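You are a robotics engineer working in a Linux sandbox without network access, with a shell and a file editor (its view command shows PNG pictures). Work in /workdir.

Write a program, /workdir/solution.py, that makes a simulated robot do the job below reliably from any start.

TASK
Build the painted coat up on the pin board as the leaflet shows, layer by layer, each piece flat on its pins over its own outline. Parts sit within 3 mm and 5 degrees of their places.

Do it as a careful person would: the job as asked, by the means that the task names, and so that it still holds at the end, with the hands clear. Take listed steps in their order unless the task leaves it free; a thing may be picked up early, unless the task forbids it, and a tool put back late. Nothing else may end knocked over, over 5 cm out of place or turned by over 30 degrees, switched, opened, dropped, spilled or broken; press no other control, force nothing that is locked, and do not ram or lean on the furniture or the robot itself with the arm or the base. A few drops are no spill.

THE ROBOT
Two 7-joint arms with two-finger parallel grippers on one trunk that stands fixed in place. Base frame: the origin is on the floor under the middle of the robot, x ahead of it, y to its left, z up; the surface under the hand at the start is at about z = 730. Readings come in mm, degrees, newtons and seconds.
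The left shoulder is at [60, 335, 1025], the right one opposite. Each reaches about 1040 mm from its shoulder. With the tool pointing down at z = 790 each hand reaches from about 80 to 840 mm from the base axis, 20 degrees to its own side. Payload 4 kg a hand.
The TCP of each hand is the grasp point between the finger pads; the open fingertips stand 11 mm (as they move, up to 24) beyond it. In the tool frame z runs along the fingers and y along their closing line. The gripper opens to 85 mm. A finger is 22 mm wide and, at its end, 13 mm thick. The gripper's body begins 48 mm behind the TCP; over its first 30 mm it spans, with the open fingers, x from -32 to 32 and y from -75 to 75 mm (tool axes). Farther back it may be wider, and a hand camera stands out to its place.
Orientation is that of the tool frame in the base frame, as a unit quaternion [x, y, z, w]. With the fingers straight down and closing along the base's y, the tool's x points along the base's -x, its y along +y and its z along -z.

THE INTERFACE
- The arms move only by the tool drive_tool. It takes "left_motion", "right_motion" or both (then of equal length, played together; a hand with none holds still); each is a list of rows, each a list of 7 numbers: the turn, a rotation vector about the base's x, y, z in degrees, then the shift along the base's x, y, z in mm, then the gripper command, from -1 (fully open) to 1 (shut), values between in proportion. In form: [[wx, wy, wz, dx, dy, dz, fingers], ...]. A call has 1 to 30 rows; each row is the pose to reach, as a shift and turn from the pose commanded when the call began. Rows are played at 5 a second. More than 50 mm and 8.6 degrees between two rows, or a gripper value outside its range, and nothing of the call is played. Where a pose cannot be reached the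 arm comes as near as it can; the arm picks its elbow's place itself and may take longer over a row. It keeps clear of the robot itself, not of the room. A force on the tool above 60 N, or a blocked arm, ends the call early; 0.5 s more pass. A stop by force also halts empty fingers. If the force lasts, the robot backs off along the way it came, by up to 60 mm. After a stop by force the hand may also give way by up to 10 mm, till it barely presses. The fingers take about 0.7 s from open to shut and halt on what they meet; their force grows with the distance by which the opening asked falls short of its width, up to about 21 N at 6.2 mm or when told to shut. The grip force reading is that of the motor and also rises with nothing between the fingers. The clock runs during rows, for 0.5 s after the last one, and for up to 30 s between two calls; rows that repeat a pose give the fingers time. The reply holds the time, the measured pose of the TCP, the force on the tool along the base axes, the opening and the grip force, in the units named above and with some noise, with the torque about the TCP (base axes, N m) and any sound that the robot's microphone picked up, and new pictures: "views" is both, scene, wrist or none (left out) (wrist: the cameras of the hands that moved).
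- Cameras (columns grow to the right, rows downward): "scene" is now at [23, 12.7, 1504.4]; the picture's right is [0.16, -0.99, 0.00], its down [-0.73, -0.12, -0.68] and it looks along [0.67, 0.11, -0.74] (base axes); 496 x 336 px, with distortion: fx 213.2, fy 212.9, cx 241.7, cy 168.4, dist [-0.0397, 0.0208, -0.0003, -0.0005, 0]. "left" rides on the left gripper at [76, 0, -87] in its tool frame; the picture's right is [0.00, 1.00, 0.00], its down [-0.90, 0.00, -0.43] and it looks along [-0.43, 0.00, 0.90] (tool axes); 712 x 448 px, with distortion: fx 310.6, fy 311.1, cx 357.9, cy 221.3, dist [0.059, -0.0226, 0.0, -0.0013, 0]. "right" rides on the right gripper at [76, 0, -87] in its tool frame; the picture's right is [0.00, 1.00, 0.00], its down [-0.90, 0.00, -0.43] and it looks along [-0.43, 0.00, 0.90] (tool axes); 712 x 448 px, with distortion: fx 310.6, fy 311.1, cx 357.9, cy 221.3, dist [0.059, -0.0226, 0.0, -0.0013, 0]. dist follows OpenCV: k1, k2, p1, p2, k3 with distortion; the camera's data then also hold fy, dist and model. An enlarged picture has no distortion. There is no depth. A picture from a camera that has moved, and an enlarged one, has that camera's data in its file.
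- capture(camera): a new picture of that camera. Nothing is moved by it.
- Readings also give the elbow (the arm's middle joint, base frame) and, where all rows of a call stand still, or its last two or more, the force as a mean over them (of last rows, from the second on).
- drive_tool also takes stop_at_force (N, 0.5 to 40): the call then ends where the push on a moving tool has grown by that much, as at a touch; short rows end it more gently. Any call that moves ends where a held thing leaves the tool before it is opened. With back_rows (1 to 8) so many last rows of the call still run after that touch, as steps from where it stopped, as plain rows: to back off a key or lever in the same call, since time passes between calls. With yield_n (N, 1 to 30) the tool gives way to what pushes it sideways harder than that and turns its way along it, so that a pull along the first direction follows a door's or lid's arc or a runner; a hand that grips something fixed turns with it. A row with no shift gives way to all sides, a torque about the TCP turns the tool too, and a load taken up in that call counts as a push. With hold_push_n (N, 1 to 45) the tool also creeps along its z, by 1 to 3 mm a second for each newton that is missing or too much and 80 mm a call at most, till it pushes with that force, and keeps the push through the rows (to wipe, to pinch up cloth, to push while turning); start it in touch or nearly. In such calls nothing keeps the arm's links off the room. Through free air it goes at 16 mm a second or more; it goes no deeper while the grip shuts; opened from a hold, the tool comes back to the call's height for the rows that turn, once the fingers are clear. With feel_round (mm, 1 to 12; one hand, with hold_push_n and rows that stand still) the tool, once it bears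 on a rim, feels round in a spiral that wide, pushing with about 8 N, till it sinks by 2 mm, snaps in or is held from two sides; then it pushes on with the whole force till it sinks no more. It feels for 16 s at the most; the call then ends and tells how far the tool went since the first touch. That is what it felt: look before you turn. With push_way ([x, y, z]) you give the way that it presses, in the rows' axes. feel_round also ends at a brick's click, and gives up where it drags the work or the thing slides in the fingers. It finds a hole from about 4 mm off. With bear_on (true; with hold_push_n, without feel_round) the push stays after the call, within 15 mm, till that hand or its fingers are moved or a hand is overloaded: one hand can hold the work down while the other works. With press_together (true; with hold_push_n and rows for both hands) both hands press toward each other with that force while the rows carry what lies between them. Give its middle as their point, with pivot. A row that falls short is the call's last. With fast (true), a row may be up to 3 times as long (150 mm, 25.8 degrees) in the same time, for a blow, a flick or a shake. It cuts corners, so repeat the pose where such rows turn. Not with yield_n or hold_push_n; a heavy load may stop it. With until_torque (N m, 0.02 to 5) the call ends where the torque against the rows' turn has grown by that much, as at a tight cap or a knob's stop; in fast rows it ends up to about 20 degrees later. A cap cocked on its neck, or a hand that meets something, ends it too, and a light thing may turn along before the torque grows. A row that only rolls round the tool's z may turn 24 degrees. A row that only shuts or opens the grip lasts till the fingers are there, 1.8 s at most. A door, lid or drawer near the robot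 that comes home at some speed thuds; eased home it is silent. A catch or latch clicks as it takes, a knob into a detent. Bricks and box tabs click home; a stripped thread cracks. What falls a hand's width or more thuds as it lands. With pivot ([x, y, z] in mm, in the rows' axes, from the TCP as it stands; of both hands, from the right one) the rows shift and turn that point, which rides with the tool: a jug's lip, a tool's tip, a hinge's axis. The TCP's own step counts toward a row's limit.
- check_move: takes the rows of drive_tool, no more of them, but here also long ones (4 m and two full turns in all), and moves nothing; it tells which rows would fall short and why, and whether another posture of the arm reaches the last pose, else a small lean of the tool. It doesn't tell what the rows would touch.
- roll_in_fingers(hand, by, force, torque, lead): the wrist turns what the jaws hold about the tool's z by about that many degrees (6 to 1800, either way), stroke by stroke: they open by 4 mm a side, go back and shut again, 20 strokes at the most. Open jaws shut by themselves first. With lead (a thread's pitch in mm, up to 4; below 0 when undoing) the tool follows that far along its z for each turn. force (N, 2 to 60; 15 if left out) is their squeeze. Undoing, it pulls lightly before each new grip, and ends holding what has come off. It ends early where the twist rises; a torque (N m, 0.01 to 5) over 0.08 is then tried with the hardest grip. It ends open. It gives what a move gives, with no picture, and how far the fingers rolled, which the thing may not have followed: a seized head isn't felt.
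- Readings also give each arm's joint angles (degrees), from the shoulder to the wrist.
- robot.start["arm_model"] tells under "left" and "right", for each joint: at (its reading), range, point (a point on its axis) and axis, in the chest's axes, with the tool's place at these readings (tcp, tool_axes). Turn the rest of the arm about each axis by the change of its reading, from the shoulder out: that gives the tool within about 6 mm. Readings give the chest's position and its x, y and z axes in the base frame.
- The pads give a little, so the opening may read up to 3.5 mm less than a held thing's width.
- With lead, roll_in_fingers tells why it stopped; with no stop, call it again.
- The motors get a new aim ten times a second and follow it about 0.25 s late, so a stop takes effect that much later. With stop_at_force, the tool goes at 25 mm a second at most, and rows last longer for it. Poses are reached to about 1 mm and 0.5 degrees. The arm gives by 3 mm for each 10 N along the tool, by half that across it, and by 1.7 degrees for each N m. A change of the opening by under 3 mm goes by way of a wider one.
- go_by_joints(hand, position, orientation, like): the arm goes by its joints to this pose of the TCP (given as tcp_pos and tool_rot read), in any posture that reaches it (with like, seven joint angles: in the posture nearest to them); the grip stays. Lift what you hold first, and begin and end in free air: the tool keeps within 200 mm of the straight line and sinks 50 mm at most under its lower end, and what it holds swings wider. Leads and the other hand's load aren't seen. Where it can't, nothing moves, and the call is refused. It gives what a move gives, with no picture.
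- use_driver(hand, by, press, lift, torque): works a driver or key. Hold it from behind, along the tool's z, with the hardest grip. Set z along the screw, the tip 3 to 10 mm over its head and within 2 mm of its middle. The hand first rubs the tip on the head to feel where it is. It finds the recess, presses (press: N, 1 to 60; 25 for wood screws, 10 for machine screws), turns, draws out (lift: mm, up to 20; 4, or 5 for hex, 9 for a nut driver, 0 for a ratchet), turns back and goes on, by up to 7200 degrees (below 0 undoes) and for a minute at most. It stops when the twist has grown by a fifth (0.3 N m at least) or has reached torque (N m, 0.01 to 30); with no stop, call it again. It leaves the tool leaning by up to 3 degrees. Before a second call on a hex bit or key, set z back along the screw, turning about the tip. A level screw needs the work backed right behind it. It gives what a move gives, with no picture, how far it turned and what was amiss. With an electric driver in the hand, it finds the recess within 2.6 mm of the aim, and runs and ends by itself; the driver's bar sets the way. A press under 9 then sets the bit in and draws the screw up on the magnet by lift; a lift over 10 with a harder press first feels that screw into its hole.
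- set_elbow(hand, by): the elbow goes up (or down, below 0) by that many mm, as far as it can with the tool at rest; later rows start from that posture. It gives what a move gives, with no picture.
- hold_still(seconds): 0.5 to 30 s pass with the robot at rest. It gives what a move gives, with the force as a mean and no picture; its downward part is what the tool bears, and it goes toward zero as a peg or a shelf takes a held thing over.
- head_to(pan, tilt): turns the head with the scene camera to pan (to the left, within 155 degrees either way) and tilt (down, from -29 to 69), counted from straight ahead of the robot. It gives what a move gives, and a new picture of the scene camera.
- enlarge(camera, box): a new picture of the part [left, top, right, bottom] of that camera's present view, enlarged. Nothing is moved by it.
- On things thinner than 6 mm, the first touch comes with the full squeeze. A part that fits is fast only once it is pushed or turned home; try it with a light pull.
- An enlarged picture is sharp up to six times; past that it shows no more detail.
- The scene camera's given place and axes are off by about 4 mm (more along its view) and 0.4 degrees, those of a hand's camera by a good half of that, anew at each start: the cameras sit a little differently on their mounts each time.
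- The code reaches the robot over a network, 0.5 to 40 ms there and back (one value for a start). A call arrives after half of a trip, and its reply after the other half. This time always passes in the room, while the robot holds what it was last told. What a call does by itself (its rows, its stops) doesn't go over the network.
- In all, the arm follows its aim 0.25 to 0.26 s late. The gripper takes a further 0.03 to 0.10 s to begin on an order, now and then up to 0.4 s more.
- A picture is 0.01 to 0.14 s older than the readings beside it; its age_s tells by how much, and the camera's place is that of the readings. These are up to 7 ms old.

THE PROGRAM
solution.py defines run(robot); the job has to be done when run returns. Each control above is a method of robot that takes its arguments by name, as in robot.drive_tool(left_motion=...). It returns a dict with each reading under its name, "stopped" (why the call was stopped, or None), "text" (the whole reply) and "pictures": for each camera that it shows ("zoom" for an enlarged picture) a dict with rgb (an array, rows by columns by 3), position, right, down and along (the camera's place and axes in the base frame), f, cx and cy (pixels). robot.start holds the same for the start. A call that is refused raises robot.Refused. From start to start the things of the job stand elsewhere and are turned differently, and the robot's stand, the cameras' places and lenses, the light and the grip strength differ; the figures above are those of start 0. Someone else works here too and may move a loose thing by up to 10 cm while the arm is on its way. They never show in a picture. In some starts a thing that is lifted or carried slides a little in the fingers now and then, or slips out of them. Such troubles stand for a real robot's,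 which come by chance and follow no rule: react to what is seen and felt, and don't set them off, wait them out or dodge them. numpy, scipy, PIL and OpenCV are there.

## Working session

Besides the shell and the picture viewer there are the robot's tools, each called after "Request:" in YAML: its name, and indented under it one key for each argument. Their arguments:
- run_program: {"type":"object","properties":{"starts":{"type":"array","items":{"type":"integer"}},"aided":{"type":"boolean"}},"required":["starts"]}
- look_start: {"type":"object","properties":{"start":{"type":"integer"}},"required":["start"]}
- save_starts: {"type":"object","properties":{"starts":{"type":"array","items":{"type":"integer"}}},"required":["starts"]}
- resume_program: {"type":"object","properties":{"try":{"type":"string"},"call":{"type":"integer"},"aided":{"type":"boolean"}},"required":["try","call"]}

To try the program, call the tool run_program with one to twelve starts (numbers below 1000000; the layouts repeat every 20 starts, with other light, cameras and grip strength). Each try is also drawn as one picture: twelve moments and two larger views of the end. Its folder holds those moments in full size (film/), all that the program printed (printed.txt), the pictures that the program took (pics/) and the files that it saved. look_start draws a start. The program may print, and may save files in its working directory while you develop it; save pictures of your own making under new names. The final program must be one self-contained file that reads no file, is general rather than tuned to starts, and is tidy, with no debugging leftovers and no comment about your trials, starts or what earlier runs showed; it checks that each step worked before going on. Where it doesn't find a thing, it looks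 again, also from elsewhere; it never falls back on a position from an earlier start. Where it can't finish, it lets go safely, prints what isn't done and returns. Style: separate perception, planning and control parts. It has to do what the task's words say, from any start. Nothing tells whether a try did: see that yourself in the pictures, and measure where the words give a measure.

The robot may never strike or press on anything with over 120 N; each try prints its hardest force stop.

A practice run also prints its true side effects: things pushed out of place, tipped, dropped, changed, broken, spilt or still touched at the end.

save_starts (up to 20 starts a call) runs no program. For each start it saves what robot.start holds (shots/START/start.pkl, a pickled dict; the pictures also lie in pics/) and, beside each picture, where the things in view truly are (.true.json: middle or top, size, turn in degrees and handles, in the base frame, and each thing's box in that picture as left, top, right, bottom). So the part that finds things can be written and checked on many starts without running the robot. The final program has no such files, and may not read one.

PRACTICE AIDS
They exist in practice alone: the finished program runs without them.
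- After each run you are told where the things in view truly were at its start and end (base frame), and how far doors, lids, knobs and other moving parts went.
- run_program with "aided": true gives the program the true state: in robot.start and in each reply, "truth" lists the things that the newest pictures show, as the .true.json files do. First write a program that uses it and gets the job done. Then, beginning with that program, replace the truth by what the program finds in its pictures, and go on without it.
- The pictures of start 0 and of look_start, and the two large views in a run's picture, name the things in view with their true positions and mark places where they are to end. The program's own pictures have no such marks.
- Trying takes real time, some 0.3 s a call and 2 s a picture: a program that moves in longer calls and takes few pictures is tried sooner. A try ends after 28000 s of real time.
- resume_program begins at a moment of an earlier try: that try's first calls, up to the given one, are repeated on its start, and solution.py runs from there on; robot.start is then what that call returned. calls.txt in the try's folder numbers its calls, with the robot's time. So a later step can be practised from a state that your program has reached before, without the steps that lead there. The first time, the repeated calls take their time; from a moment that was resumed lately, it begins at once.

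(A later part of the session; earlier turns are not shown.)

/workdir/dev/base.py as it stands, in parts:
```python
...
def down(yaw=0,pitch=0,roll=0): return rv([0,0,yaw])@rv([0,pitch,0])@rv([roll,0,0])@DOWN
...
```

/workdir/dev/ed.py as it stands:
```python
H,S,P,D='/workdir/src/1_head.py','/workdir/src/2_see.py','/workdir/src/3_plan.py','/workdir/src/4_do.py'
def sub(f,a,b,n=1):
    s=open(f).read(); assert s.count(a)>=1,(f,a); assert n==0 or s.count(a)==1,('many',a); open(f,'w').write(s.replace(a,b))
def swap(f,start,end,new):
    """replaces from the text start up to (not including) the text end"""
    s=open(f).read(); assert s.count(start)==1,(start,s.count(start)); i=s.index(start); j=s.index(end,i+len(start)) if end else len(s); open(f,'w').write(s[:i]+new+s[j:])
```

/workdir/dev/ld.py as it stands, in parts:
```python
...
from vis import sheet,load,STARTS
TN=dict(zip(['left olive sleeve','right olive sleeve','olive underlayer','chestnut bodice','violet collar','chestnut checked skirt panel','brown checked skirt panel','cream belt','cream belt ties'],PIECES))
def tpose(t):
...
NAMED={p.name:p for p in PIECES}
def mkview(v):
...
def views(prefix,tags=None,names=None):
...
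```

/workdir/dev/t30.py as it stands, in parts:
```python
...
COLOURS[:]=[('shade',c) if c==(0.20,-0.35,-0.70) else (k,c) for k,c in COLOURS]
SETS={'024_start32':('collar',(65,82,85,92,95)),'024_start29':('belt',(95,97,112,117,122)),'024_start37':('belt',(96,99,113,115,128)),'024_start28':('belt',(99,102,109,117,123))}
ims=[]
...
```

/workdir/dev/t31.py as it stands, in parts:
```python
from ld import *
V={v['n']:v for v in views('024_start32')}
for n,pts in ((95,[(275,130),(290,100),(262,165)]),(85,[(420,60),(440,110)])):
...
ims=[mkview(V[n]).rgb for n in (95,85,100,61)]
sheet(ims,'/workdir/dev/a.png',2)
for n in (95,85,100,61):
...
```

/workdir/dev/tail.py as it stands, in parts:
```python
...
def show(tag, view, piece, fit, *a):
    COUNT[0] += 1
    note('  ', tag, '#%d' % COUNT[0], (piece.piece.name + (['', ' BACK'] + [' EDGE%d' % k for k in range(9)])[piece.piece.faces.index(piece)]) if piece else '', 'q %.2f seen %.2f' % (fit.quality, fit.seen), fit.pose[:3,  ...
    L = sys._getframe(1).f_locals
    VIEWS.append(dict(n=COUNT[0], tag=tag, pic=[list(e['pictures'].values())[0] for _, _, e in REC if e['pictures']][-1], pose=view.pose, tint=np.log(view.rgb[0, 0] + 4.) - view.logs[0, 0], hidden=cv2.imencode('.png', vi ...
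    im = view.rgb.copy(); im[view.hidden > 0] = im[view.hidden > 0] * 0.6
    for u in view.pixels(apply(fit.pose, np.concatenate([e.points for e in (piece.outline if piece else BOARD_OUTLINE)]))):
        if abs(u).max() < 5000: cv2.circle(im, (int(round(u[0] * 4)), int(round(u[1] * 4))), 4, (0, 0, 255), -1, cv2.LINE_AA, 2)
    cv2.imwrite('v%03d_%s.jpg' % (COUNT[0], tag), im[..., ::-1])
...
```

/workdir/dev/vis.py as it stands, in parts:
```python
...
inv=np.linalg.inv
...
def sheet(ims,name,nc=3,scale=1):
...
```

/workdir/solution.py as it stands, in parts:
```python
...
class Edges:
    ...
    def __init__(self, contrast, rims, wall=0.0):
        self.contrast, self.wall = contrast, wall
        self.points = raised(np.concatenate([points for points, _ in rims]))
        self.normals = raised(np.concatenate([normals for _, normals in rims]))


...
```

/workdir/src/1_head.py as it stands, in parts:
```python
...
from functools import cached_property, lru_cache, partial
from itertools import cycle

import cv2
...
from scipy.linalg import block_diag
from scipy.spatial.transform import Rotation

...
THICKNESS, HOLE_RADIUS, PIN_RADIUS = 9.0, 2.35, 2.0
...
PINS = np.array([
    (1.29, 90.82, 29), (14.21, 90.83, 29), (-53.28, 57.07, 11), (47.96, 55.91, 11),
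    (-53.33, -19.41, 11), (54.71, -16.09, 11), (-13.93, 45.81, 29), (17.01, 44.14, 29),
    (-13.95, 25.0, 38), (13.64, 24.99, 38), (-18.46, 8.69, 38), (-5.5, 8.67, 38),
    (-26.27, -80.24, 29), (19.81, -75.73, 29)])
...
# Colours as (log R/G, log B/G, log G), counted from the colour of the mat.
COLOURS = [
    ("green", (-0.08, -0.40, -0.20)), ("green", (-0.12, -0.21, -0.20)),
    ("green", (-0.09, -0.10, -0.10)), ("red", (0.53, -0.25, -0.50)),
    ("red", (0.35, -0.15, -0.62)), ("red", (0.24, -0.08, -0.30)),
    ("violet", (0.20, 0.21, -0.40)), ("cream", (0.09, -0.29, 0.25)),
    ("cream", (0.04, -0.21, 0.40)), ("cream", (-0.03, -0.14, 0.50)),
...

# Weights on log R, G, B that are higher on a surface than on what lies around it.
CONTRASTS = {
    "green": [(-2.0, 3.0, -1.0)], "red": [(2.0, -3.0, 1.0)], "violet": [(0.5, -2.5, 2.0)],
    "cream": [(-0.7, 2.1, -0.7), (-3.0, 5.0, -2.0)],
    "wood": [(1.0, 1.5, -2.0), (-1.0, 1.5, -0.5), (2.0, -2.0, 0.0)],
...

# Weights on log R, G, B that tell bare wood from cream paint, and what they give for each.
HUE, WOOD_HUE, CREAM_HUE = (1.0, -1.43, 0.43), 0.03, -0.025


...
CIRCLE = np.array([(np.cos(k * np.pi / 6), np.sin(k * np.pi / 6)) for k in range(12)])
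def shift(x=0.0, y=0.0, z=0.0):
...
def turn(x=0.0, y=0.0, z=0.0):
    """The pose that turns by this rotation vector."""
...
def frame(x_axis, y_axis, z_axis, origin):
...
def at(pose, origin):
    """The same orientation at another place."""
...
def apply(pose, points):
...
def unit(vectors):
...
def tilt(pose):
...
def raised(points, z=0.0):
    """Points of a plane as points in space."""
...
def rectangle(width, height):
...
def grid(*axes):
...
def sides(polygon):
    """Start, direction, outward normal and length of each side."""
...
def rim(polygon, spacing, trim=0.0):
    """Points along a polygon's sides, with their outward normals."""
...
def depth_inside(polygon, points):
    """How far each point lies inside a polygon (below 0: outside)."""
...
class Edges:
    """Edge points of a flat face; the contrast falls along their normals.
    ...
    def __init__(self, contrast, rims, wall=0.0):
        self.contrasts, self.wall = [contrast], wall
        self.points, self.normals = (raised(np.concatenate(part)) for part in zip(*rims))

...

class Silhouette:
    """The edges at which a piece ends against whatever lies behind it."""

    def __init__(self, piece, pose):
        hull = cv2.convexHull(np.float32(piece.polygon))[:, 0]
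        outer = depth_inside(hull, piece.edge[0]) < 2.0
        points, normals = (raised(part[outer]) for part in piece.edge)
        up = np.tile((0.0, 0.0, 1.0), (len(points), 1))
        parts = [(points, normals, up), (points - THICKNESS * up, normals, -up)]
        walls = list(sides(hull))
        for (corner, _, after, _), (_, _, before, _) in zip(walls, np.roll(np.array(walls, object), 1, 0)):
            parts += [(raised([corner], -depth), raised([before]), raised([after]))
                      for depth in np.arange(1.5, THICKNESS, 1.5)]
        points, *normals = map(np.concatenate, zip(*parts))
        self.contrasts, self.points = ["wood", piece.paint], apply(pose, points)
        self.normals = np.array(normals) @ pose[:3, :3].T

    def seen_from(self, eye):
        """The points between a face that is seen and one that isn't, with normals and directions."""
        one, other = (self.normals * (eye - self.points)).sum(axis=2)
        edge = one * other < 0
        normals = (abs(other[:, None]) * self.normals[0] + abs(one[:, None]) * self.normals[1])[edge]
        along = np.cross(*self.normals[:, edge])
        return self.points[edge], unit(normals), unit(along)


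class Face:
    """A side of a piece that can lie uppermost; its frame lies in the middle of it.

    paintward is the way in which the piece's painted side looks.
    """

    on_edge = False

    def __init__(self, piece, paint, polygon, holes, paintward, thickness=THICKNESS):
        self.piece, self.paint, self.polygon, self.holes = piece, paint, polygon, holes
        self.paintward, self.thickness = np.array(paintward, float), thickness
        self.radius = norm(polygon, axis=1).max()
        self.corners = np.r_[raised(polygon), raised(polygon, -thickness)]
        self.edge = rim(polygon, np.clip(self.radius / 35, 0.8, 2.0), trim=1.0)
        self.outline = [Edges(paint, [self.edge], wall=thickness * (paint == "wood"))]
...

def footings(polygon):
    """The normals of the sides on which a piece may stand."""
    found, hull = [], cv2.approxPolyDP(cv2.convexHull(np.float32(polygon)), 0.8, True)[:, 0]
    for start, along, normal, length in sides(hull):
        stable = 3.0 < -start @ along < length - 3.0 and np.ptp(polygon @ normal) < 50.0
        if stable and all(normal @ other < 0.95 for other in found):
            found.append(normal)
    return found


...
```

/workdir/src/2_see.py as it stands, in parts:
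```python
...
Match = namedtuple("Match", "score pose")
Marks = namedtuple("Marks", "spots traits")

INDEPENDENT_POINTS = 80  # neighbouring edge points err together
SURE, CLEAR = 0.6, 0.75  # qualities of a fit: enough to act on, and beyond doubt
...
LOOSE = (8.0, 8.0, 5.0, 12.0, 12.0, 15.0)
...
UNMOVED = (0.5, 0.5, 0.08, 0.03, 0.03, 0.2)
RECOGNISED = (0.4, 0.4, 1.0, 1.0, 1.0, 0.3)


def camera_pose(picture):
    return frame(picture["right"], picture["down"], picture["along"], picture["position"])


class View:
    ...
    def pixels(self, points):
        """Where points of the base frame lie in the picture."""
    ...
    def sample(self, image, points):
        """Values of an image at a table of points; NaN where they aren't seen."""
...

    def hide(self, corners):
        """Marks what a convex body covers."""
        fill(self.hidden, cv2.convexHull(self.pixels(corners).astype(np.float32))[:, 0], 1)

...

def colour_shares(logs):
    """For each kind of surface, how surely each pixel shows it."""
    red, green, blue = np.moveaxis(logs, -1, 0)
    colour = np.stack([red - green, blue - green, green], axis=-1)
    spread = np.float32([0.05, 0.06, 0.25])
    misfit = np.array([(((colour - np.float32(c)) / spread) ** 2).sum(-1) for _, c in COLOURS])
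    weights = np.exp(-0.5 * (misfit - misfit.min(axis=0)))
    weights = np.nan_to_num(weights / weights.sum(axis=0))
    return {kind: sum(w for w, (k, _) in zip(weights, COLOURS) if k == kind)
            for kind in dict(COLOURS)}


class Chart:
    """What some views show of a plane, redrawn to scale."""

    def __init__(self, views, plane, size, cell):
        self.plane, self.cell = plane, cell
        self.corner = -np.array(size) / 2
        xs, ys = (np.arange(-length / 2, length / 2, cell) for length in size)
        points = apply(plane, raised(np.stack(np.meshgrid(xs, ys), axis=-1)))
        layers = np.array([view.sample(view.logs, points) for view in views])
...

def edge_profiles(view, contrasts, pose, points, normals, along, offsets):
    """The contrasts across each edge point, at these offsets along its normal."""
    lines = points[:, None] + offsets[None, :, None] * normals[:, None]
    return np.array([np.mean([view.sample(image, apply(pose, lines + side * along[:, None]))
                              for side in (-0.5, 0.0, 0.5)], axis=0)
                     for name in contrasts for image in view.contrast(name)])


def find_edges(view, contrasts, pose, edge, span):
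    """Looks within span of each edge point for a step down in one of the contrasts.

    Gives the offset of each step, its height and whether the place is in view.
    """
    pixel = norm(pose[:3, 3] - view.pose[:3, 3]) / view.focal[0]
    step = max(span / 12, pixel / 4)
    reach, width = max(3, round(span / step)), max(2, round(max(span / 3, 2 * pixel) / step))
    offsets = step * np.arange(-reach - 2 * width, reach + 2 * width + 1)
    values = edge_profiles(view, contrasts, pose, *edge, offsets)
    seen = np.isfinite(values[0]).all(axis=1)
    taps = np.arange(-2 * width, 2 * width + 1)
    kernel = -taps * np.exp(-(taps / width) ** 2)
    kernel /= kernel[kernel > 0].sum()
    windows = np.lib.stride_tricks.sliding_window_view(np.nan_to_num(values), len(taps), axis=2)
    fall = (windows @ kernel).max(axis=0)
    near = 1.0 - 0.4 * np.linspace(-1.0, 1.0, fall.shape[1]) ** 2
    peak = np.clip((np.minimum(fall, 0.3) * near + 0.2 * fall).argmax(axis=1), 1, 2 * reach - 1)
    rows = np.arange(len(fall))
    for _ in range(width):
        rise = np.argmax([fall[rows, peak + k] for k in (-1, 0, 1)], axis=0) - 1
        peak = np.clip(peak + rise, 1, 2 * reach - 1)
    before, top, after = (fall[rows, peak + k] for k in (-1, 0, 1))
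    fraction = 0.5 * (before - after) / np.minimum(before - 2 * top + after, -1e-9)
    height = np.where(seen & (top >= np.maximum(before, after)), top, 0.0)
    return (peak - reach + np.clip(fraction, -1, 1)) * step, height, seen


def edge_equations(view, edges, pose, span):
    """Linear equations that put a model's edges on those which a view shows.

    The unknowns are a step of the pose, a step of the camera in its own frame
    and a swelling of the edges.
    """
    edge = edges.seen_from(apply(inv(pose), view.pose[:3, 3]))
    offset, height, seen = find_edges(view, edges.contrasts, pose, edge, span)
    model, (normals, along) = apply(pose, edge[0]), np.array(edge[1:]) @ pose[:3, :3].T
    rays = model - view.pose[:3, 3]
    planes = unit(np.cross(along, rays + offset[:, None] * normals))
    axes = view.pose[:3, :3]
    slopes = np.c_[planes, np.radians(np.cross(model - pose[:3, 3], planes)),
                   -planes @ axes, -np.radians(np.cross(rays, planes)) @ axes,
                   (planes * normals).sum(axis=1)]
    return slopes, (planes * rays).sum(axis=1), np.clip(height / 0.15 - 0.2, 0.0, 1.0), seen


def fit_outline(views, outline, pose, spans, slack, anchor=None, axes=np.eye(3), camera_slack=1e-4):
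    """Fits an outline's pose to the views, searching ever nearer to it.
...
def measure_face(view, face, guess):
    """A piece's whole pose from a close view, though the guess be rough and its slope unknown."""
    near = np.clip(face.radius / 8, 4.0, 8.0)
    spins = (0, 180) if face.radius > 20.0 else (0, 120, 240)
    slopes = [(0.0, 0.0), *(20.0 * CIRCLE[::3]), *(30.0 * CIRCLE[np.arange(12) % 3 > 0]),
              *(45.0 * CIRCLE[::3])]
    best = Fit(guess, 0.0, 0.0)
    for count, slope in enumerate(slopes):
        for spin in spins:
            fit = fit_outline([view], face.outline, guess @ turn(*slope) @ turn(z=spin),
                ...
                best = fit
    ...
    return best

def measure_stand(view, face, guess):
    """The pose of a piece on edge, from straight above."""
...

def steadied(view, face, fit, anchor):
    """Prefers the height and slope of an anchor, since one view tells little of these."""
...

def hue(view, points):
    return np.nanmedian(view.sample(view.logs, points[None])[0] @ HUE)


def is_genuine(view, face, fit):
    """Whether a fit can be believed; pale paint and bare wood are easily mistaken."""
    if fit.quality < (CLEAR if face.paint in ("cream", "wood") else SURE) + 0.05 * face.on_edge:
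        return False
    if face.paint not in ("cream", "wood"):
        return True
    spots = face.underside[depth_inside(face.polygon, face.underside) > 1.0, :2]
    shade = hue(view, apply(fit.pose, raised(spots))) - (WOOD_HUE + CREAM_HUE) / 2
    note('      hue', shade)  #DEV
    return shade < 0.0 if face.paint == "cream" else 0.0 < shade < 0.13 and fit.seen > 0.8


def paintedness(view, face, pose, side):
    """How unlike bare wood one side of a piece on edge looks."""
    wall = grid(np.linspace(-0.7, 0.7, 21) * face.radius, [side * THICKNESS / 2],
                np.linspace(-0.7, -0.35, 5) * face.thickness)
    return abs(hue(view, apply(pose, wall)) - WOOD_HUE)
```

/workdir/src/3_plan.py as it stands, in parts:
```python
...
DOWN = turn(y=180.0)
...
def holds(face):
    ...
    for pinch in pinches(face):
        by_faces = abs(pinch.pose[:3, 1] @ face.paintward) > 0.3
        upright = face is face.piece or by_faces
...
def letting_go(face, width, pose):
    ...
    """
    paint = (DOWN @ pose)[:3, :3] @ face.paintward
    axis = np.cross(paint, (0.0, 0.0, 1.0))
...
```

```bash
cd /workdir && cat > dev/e27.py <<'E'
from ed import *
swap(H,'COLOURS = [','# Weights on log R, G, B that are higher','''COLOURS = {
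    "green": [(-0.08, -0.40, -0.20), (-0.12, -0.21, -0.20), (-0.09, -0.10, -0.10)],
    "red": [(0.53, -0.25, -0.50), (0.35, -0.15, -0.62), (0.24, -0.08, -0.30)],
    "violet": [(0.20, 0.21, -0.40), (0.19, 0.08, -0.95)],
    "cream": [(0.09, -0.29, 0.25), (0.04, -0.21, 0.40), (-0.03, -0.14, 0.50)],
    "wood": [(0.16, -0.31, 0.20), (0.18, -0.34, -0.10)], "shaded wood": [(0.20, -0.35, -0.70)],
    "mat": [(0.0, 0.0, 0.0)], "table": [(0.04, -0.08, 0.20)],
    "shadow": [(0.02, -0.04, -0.70)], "white": [(0.01, -0.03, 0.47)],
}

''')
swap(H,'''    "cream": [(-0.7, 2.1''','''}

# Weights on log R, G, B that tell''','''    "cream": [(-0.7, 2.1, -0.7), (-3.0, 5.0, -2.0)], "white": [(0.0, 0.0, 1.0)],
    "mat": [(-3.0, 0.0, 3.0)], "light": [(0.15, 0.15, 0.15)],
''')
sub(H,"self.contrasts, self.wall = [contrast], wall","self.contrast, self.wall = contrast, wall")
swap(H,'class Silhouette:','def footings','''class Silhouette:
    """The edges at which a slab ends against whatever lies behind it."""

    contrast = "body"

    def __init__(self, polygon):
        hull = cv2.convexHull(np.float32(polygon))[:, 0]
        points, normals = rim(polygon, 1.5, trim=1.0)
        points, normals = (raised(part[depth_inside(hull, points) < 2.0]) for part in (points, normals))
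        up = np.tile((0.0, 0.0, 1.0), (len(points), 1))
        walls = raised([normal for _, _, normal, _ in sides(hull)])
        parts = [(points, normals, up), (points - THICKNESS * up, normals, -up)]
        parts += [(raised(hull, -depth), walls, np.roll(walls, 1, axis=0))
                  for depth in np.arange(1.5, THICKNESS, 1.5)]
        self.points, *self.faces = map(np.concatenate, zip(*parts))

    def seen_from(self, eye):
        """The points between a seen face and a hidden one, with their normals and directions."""
        one, other = ((face * (eye - self.points)).sum(axis=1) for face in self.faces)
        normals = abs(other[:, None]) * self.faces[0] + abs(one[:, None]) * self.faces[1]
        edge = one * other < 0
        return self.points[edge], unit(normals[edge]), unit(np.cross(*self.faces)[edge])


class Face:
    """A side of a piece that can lie uppermost; its frame lies in the middle of it.

    body is the pose of the painted side in that frame.
    """

    def __init__(self, piece, polygon, body, thickness=THICKNESS):
        self.piece, self.polygon, self.body, self.thickness = piece, polygon, body, thickness
        self.radius = norm(polygon, axis=1).max()
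        self.corners = apply(body, np.r_[raised(piece.polygon), raised(piece.polygon, -THICKNESS)])
        cells = grid(*[np.arange(-self.radius, self.radius, 3.0)] * 2)
        self.inside = cells[depth_inside(polygon, cells) > 1.0]
        self.underside = raised(np.r_[self.inside, rim(polygon, 3.0)[0]], -thickness)


class Piece(Face):
    """A piece of the coat, as its painted face."""

    def __init__(self, name, layer, paint, pins, outline):
        moments = cv2.moments(np.array(outline, np.float32))
        middle = np.array([moments["m10"], moments["m01"]]) / moments["m00"]
        super().__init__(self, np.array(outline) - middle, np.eye(4))
        self.name, self.paint, self.place = name, paint, shift(*middle, layer * THICKNESS)
        self.holes = PINS[list(pins), :2] - middle
        self.entries = PINS[list(pins), 2] - (layer - 1) * THICKNESS  # pin tips over its place
        self.edge = rim(self.polygon, np.clip(self.radius / 35, 0.8, 2.0), trim=1.0)
        self.outline = [Edges(paint, [self.edge]),
                        Edges("light", [(hole + HOLE_RADIUS * CIRCLE, -CIRCLE) for hole in self.holes])]
        self.silhouette = [Silhouette(self.polygon)]
        back = Face(self, self.polygon[::-1] * (-1, 1), shift(z=-THICKNESS) @ turn(y=180.0))
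        self.faces = [self, back, *map(self.stand, footings(self.polygon))]

    def stand(self, down):
        """The top of the box around the piece as it stands on the side with this normal."""
        body = inv(frame((down[1], -down[0], 0.0), (0.0, 0.0, 1.0), (*-down, 0.0), np.zeros(3)))
        corners = apply(body, self.corners)
        high, size = corners.max(axis=0), np.ptp(corners, axis=0)
        return Face(self, rectangle(*size[:2]), shift(*size * (0.5, 0.5, 0.0) - high) @ body, size[2])


''')
swap(S,'def colour_shares','class Chart:','''def colour_shares(logs):
    """For each kind of surface, how surely each pixel shows it."""
    red, green, blue = np.moveaxis(logs, -1, 0)
    colour = np.stack([red - green, blue - green, green], axis=-1)
    misfits = {kind: np.array([(((colour - np.float32(c)) / COLOUR_SPREAD) ** 2).sum(-1) for c in own])
               for kind, own in COLOURS.items()}
    least = np.concatenate(list(misfits.values())).min(axis=0)
    weights = {kind: np.exp(-0.5 * (misfit - least)).sum(axis=0) for kind, misfit in misfits.items()}
    total = sum(weights.values())
    return {kind: np.nan_to_num(weight / total) for kind, weight in weights.items()}


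''')
sub(H,'''
# Weights on log R, G, B that are higher''','''COLOUR_SPREAD = np.float32([0.05, 0.06, 0.25])

# Weights on log R, G, B that are higher''')
sub(S,'''    def hide(self, corners):''','''    def single_out(self, piece):
        """Adds the contrast in which all sides of a piece stand out."""
        shares = colour_shares(cv2.GaussianBlur(self.logs, (0, 0), 1.2))
        self.contrasts["body"] = [shares["wood"] + shares["shaded wood"] + 0.7 * shares[piece.paint]]

    def hide(self, corners):''')
sub(S,'def edge_profiles(view, contrasts, pose','def edge_profiles(view, contrast, pose')
sub(S,'for name in contrasts for image in view.contrast(name)','for image in view.contrast(contrast)')
sub(S,'def find_edges(view, contrasts, pose','def find_edges(view, contrast, pose')
sub(S,'for a step down in one of the contrasts.','for a step down in a contrast.')
sub(S,'edge_profiles(view, contrasts,','edge_profiles(view, contrast,')
sub(S,'edges.contrasts','edges.contrast')
sub(S,'''RECOGNISED = (0.4, 0.4, 1.0, 1.0, 1.0, 0.3)
''','''RECOGNISED = (0.4, 0.4, 1.0, 1.0, 1.0, 0.3)

# Rotation vectors of the slopes at which a fallen piece is looked for.
SLOPES = [(0.0, 0.0), *(20.0 * CIRCLE[::3]), *(30.0 * CIRCLE[np.arange(12) % 3 > 0]),
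          *(45.0 * CIRCLE[::3])]
''')
sub(S,'''    slopes = [(0.0, 0.0), *(20.0 * CIRCLE[::3]), *(30.0 * CIRCLE[np.arange(12) % 3 > 0]),
              *(45.0 * CIRCLE[::3])]
''','')
sub(S,'enumerate(slopes)','enumerate(SLOPES)')
swap(S,'def measure_stand','def steadied','')
swap(S,'def hue(view',None,'''def hue(view, points):
    return np.nanmedian(view.sample(view.logs, points[None])[0] @ HUE)


def is_genuine(view, piece, fit):
    """Whether a fit can be believed; pale paint and bare wood are easily mistaken."""
    if piece.paint != "cream":
        return fit.quality > SURE
    shade = hue(view, apply(fit.pose, raised(piece.inside)))
    note('      hue', shade)  #DEV
    return fit.quality > CLEAR and shade < (WOOD_HUE + CREAM_HUE) / 2


def bare_patches(view, height):
    """The points at some height on which a view shows bare wood that faces up, largest first."""
    foot = view.pose[:3, 3] + view.pose[:3, 2] * (height - view.pose[2, 3]) / view.pose[2, 2]
    chart = Chart([view], shift(*foot), (700.0, 700.0), 1.0)
    wood = cv2.morphologyEx(np.uint8(chart.shares["wood"] > 0.4), cv2.MORPH_OPEN, np.ones((4, 4)))
    _, _, stats, middles = cv2.connectedComponentsWithStats(wood)
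    order = [k for k in np.argsort(-stats[:, 4]) if k and stats[k, 4] > 50]
    return apply(chart.plane, raised(chart.corner + middles[order]))


class Hull:
    """The room near a point that all of some views show in a piece's colours."""

    CELL = 2.0

    def __init__(self, views, spot, radius):
        reach = np.array([radius, radius, 45.0])
        self.corner = spot - reach
        axes = [np.arange(low, high, self.CELL) for low, high in zip(self.corner, spot + reach)]
        cells = grid(*axes).reshape(len(axes[0]), -1, 3)
        shares = np.array([view.sample(view.contrast("body")[0], cells) for view in views])
        seen = np.isfinite(shares).sum(axis=0) >= len(views) - 1
        shares = seen * np.nan_to_num(shares, nan=1.0).min(axis=0)
        self.shares = gaussian_filter(shares.reshape([len(axis) for axis in axes]), 0.7)
        core = gaussian_filter(self.shares, 1.5)
        parts = label(core > 0.6 * core.max())[0]
        self.middle = self.corner + self.CELL * np.argwhere(parts == parts.flat[core.argmax()]).mean(0)

    def place(self, points):
        """Where near the middle some points lie best inside, and how well."""
        middles = self.middle + grid(*[np.arange(-6.0, 7.0, 3.0)] * 3)
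        cells = np.rint((middles[:, None] + points - self.corner) / self.CELL).astype(int)
        scores = self.shares.take(np.ravel_multi_index(cells.T, self.shares.shape, "clip")).mean(0)
        return scores.max(), middles[scores.argmax()]


def paint_evidence(view, piece, pose):
    """Above 0 if a view shows the broad side of a piece painted or bare, as this pose has it."""
    facing = unit(apply(inv(pose), view.pose[:3, 3]))[2]
    spots = apply(pose, raised(piece.inside, -THICKNESS * (facing < 0)))
    spots = spots[view.sample(view.contrast("body")[0], spots[None])[0] > 0.4]
    if len(spots) < 5:
        return 0.0
    painted = min(abs((hue(view, spots) - WOOD_HUE) / (CREAM_HUE - WOOD_HUE)), 1.0)
    return facing * abs(facing) * (painted - 0.5)


def measure_body(views, piece, spot):
    """The pose of a piece that lies any way up near a point, from views all round it."""
    for view in views:
        view.single_out(piece)
    hull, matches = Hull(views, spot, piece.radius + 25.0), []
    points = rim(0.9 * piece.polygon, piece.radius / 4)[0]
    points = np.r_[raised(points, 0.35 * THICKNESS), raised(points, -0.35 * THICKNESS)]
    for face, slope, spin in product(piece.faces[1:], SLOPES, np.arange(0.0, 360.0, 15.0)):
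        pose = at(turn(z=spin) @ turn(*slope) @ face.body, np.zeros(3))
        score, middle = hull.place(apply(pose, points))
        matches.append(Match(score, at(pose, middle) @ shift(z=THICKNESS / 2)))
    matches.sort(key=lambda match: -match.score)
    fits = []
    for side in (1.0, -1.0):
        normal = side * matches[0].pose[:3, 2]
        guesses = [pose for _, pose in matches if pose[:3, 2] @ normal > 0.0][:8]
        fits.append(max((fit_outline(views, piece.silhouette, guess, (5, 4, 3, 2, 2, 2), LOOSE)
                         for guess in guesses), key=lambda fit: fit.quality))
    note('      body', hull.middle, matches[0].score, [(fit.quality, sum(paint_evidence(view, piece, fit.pose) for view in views)) for fit in fits])  #DEV
    return max(fits, key=lambda fit: fit.quality + sum(paint_evidence(view, piece, fit.pose)
                                                       for view in views))


def uppermost_face(piece, pose):
    """The face that is nearest to level when the painted one has this pose, and its own pose."""
    return min(((face, pose @ inv(face.body)) for face in piece.faces), key=lambda way: tilt(way[1]))
''')
sub(H,"from itertools import cycle\n","from itertools import cycle, product\n")
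sub(H,"from scipy.spatial","from scipy.ndimage import gaussian_filter, label\nfrom scipy.spatial")
sub(P,"pinch.pose[:3, 1] @ face.paintward","pinch.pose[:3, 1] @ face.body[:3, 2]")
sub(P,"paint = (DOWN @ pose)[:3, :3] @ face.paintward","paint = (DOWN @ pose @ face.body)[:3, 2]")
E
cd dev && python e27.py && cat > t32.py <<'E'
from ld import *
note=lambda *a:print(*[np.round(x,2).tolist() if not isinstance(x,str) else x for x in a])
SETS=[('024_start32','collar',(535,22,770),(65,82,85,95)),('024_start32','collar',(535,22,770),(70,92,98,82)),('024_start29','belt',(396,68,770),(95,97,112,122)),('024_start29','belt',(396,68,770),(117,122,128,95)),('024_start37','belt',(381,24,770),(96,99,113,115)),('024_start37','belt',(381,24,770),(128,115,113)),('024_start28','belt',(426,-9,770),(99,102,109,117)),('024_start28','belt',(426,-9,770),(99,109,123)),
('024_start32','collar',(488,97,770),(59,60,61)),('024_start32','collar',(498,54,770),(48,50,52,54)),
('024_start32','belt',(535,22,770),(65,82,85,95)),('024_start29','collar',(396,68,770),(95,97,112,122)),('024_start29','belt ties',(396,68,770),(95,97,112,122))]
ims=[]
for run,name,c,ns in SETS:
    V={v['n']:v for v in views(run)}; ws=[mkview(V[n]) for n in ns]; p=NAMED[name]
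    t=time.time(); fit=measure_body(ws,p,np.array(c,float)); f,pose=uppermost_face(p,fit.pose)
    print(run,name,'q %.2f seen %.2f'%fit[1:],'face',p.faces.index(f),'tilt %.0f'%tilt(pose),apply(fit.pose,(0,0,-4.5)),'normal',fit.pose[:3,2],'%.1fs'%(time.time()-t))
    for w in (ws+ws)[:4]:
        im=w.rgb.copy()
        for u in w.pixels(apply(fit.pose,p.silhouette[0].seen_from(apply(inv(fit.pose),w.pose[:3,3]))[0])): cv2.circle(im,(int(u[0]),int(u[1])),2,(0,0,255),-1)
        u=w.pixels(apply(fit.pose,(0,0,-4.5))); r=150; im=cv2.getRectSubPix(im,(2*r,2*r),tuple(map(float,u))); ims.append(cv2.resize(im,(220,220),interpolation=cv2.INTER_AREA))
sheet(ims,'/workdir/dev/a.png',8)
E
python t32.py
```

```text
024_start32 collar q 0.59 seen 0.87 face 6 tilt 11 [535.09  21.91 770.86] normal [0.69 0.72 0.08] 3.9s
024_start32 collar q 0.78 seen 0.90 face 6 tilt 2 [534.98  22.13 769.08] normal [0.67 0.74 0.04] 3.9s
024_start29 belt q 0.83 seen 0.97 face 5 tilt 0 [396.57  67.88 784.64] normal [ 0.97 -0.26  0.  ] 4.1s
024_start29 belt q 0.78 seen 0.87 face 3 tilt 0 [396.67  68.22 784.61] normal [ 0.97 -0.25  0.  ] 5.2s
024_start37 belt q 0.81 seen 1.00 face 3 tilt 32 [381.03  24.08 774.69] normal [-0.51 -0.77 -0.39] 6.5s
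024_start37 belt q 0.75 seen 1.00 face 5 tilt 32 [380.63  24.3  775.16] normal [-0.53 -0.77 -0.36] 4.2s
024_start28 belt q 0.96 seen 1.00 face 4 tilt 0 [425.7   -9.47 761.06] normal [ 0.49 -0.87 -0.01] 4.4s
024_start28 belt q 0.97 seen 1.00 face 4 tilt 0 [425.77  -9.46 761.09] normal [ 0.48 -0.88 -0.  ] 4.2s
024_start32 collar q 0.92 seen 1.00 face 5 tilt 1 [489.75  97.78 752.77] normal [-0.02 -1.    0.  ] 4.1s
024_start32 collar q 0.66 seen 1.00 face 6 tilt 45 [498.78  54.11 757.92] normal [-0.71 -0.04 -0.7 ] 4.0s
024_start32 belt q 0.41 seen 0.82 face 3 tilt 33 [528.41  27.27 774.94] normal [-0.6  -0.59 -0.54] 4.9s
024_start29 collar q 0.62 seen 1.00 face 6 tilt 3 [399.16  76.9  787.11] normal [ 0.97 -0.25 -0.03] 5.2s
024_start29 belt ties q 0.39 seen 0.92 face 2 tilt 7 [395.07  63.53 778.07] normal [ 0.97 -0.25 -0.02] 4.3s
```

View /workdir/dev/a.png

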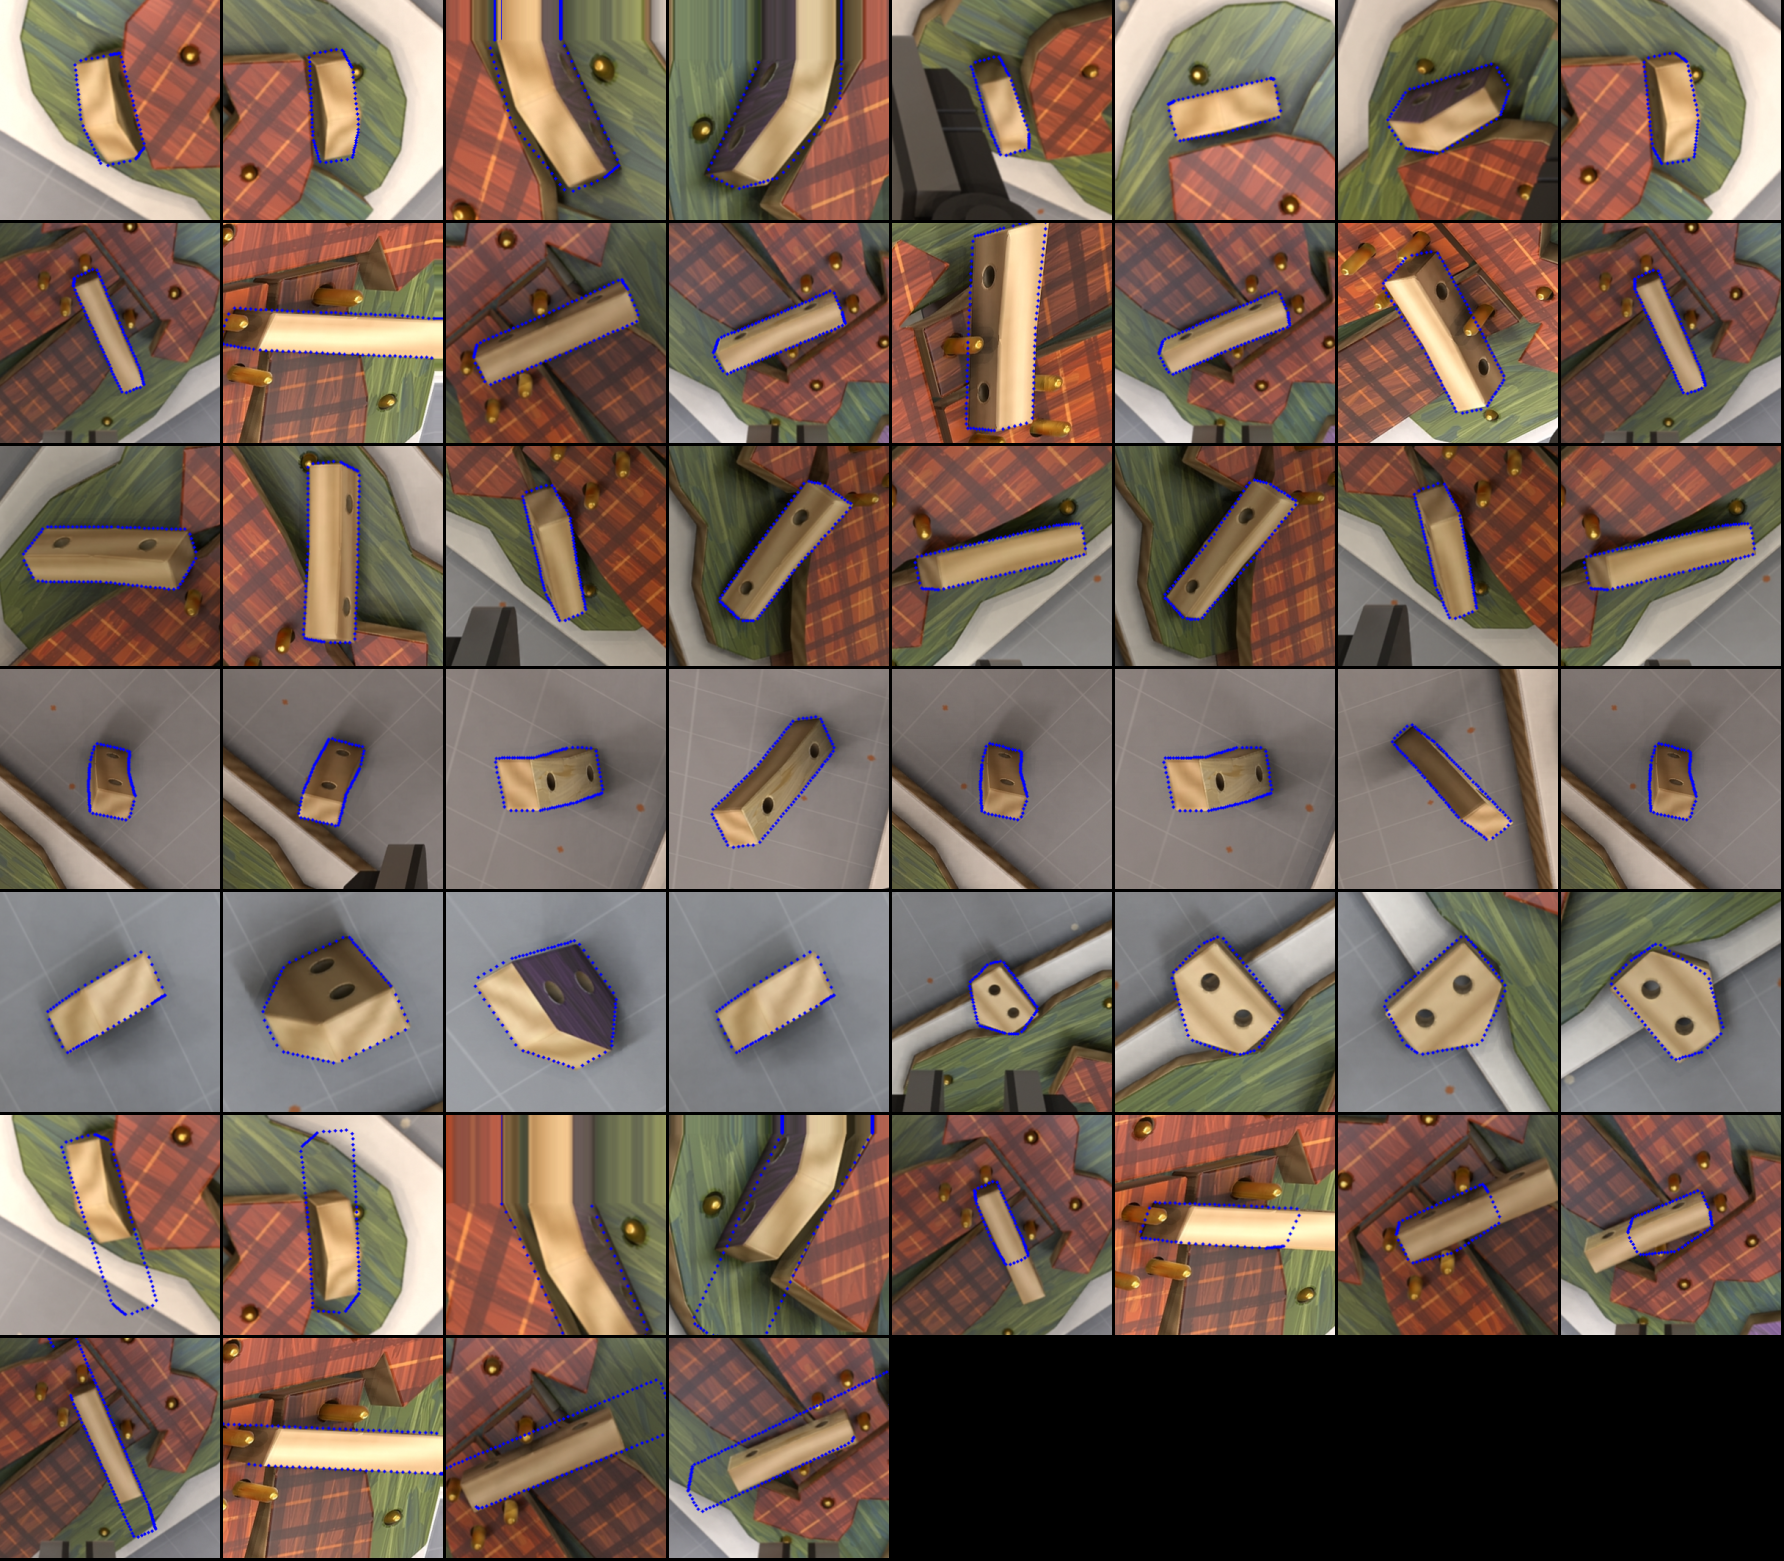

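```bash
cd /workdir && cat > dev/e28.py <<'E'
from ed import *
sub(H,'''class Silhouette:''','''class Holes(Edges):
    """The rims of the holes through a slab, on the side that is seen."""

    def __init__(self, holes):
        super().__init__("light", [(hole + HOLE_RADIUS * CIRCLE, -CIRCLE) for hole in holes])

    def seen_from(self, eye):
        points, normals, along = super().seen_from(eye)
        return points - (0.0, 0.0, THICKNESS * (eye[2] < 0)), normals, along


class Silhouette:''')
swap(H,'        self.outline = [Edges(paint, [self.edge]),','        back = Face(','''        self.outline = [Edges(paint, [self.edge]), Holes(self.holes)]
        self.silhouette = [Silhouette(self.polygon), Holes(self.holes)]
''')
swap(S,'def measure_body','def uppermost_face','''def body_guesses(hull, piece):
    """For each way up but the right one, the poses in which a piece lies best within a hull."""
    points = rim(0.9 * piece.polygon, piece.radius / 4)[0]
    points = np.r_[raised(points, 0.35 * THICKNESS), raised(points, -0.35 * THICKNESS)]
    for face in piece.faces[1:]:
        matches = []
        for spin in np.arange(0.0, 360.0, 15.0):
            turns = [at(turn(z=spin) @ turn(*slope) @ face.body, np.zeros(3)) for slope in SLOPES]
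            matches.append(max((hull.place(points, pose) for pose in turns), key=score))
        peaks = [match for k, match in enumerate(matches)
                 if match.score >= max(matches[k - 1].score, matches[k - 23].score)]
        for match in sorted(peaks, key=score, reverse=True)[:5]:
            yield match.pose @ shift(z=THICKNESS / 2)


def measure_body(views, piece, spot):
    """The pose of a piece that lies any way up near a point, from views all round it."""
    for view in views:
        view.single_out(piece)
    fits = [fit_outline(views, piece.silhouette, guess, (5, 4, 3, 3, 2, 2, 2), LOOSE)
            for guess in body_guesses(Hull(views, spot, piece.radius + 25.0), piece)]
    good = [fit for fit in fits if fit.quality >= max(map(quality, fits)) - 0.1]
    note('      body', len(fits), [(fit.quality, sum(paint_evidence(view, piece, fit.pose) for view in views)) for fit in good])  #DEV
    return max(good, key=lambda fit: fit.quality + 0.2 * np.sign(
        sum(paint_evidence(view, piece, fit.pose) for view in views)))


''')
swap(S,'    def place(self, points):','def paint_evidence','''    def place(self, points, pose):
        """Where near the middle some points, turned so, lie best inside."""
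        middles = self.middle + grid(*[np.arange(-6.0, 7.0, 3.0)] * 3)
        cells = np.rint((middles[:, None] + apply(pose, points) - self.corner) / self.CELL)
        scores = self.shares.take(np.ravel_multi_index(np.int32(cells).T, self.shares.shape, "clip"))
        return Match(scores.mean(axis=0).max(), at(pose, middles[scores.mean(axis=0).argmax()]))


''')
sub(S,'''Marks = namedtuple("Marks", "spots traits")
''','''Marks = namedtuple("Marks", "spots traits")
quality, score = attrgetter("quality"), attrgetter("score")
''')
sub(H,"from itertools import cycle, product\n","from itertools import cycle\nfrom operator import attrgetter\n")
E
cd dev && python e28.py && sed -i 's/^note=.*//; s/^SETS=/def note(*a): print("    ",[np.round(x,2).tolist() if not isinstance(x,str) else x for x in a])\nSETS=/' t32.py && python t32.py | cut -c1-250
```

```text
024_start32 collar q 0.47 seen 0.88 face 6 tilt 10 [535.1   21.92 770.62] normal [0.69 0.72 0.08] 9.1s
024_start32 collar q 0.62 seen 0.89 face 6 tilt 2 [534.95  22.17 769.02] normal [0.67 0.74 0.03] 8.4s
024_start29 belt q 0.75 seen 0.98 face 5 tilt 1 [396.58  67.92 784.69] normal [ 0.97 -0.26  0.01] 6.9s
024_start29 belt q 0.74 seen 0.89 face 3 tilt 1 [396.65  68.21 784.61] normal [ 0.97 -0.26  0.01] 7.6s
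024_start37 belt q 0.79 seen 1.00 face 3 tilt 32 [381.09  24.05 774.77] normal [-0.51 -0.77 -0.38] 7.9s
024_start37 belt q 0.69 seen 1.00 face 3 tilt 31 [381.18  24.06 774.91] normal [-0.53 -0.77 -0.35] 5.9s
024_start28 belt q 0.94 seen 1.00 face 4 tilt 0 [425.73  -9.52 761.  ] normal [ 0.49 -0.87 -0.01] 8.0s
024_start28 belt q 0.92 seen 1.00 face 4 tilt 0 [425.79  -9.5  760.98] normal [ 0.48 -0.88 -0.  ] 6.5s
024_start32 collar q 0.80 seen 1.00 face 5 tilt 1 [489.77  97.79 752.77] normal [-0.02 -1.    0.  ] 6.3s
024_start32 collar q 0.85 seen 1.00 face 1 tilt 1 [498.38  54.25 755.59] normal [-0.01 -0.01 -1.  ] 8.6s
024_start32 belt q 0.31 seen 0.83 face 5 tilt 34 [540.05  16.68 773.87] normal [-0.59 -0.58 -0.56] 7.1s
024_start29 collar q 0.50 seen 1.00 face 4 tilt 29 [398.94  76.74 783.54] normal [ 0.97 -0.25 -0.02] 6.8s
024_start29 belt ties q 0.36 seen 0.92 face 3 tilt 4 [398.5   73.11 791.07] normal [ 0.97 -0.25 -0.04] 3.5s
```

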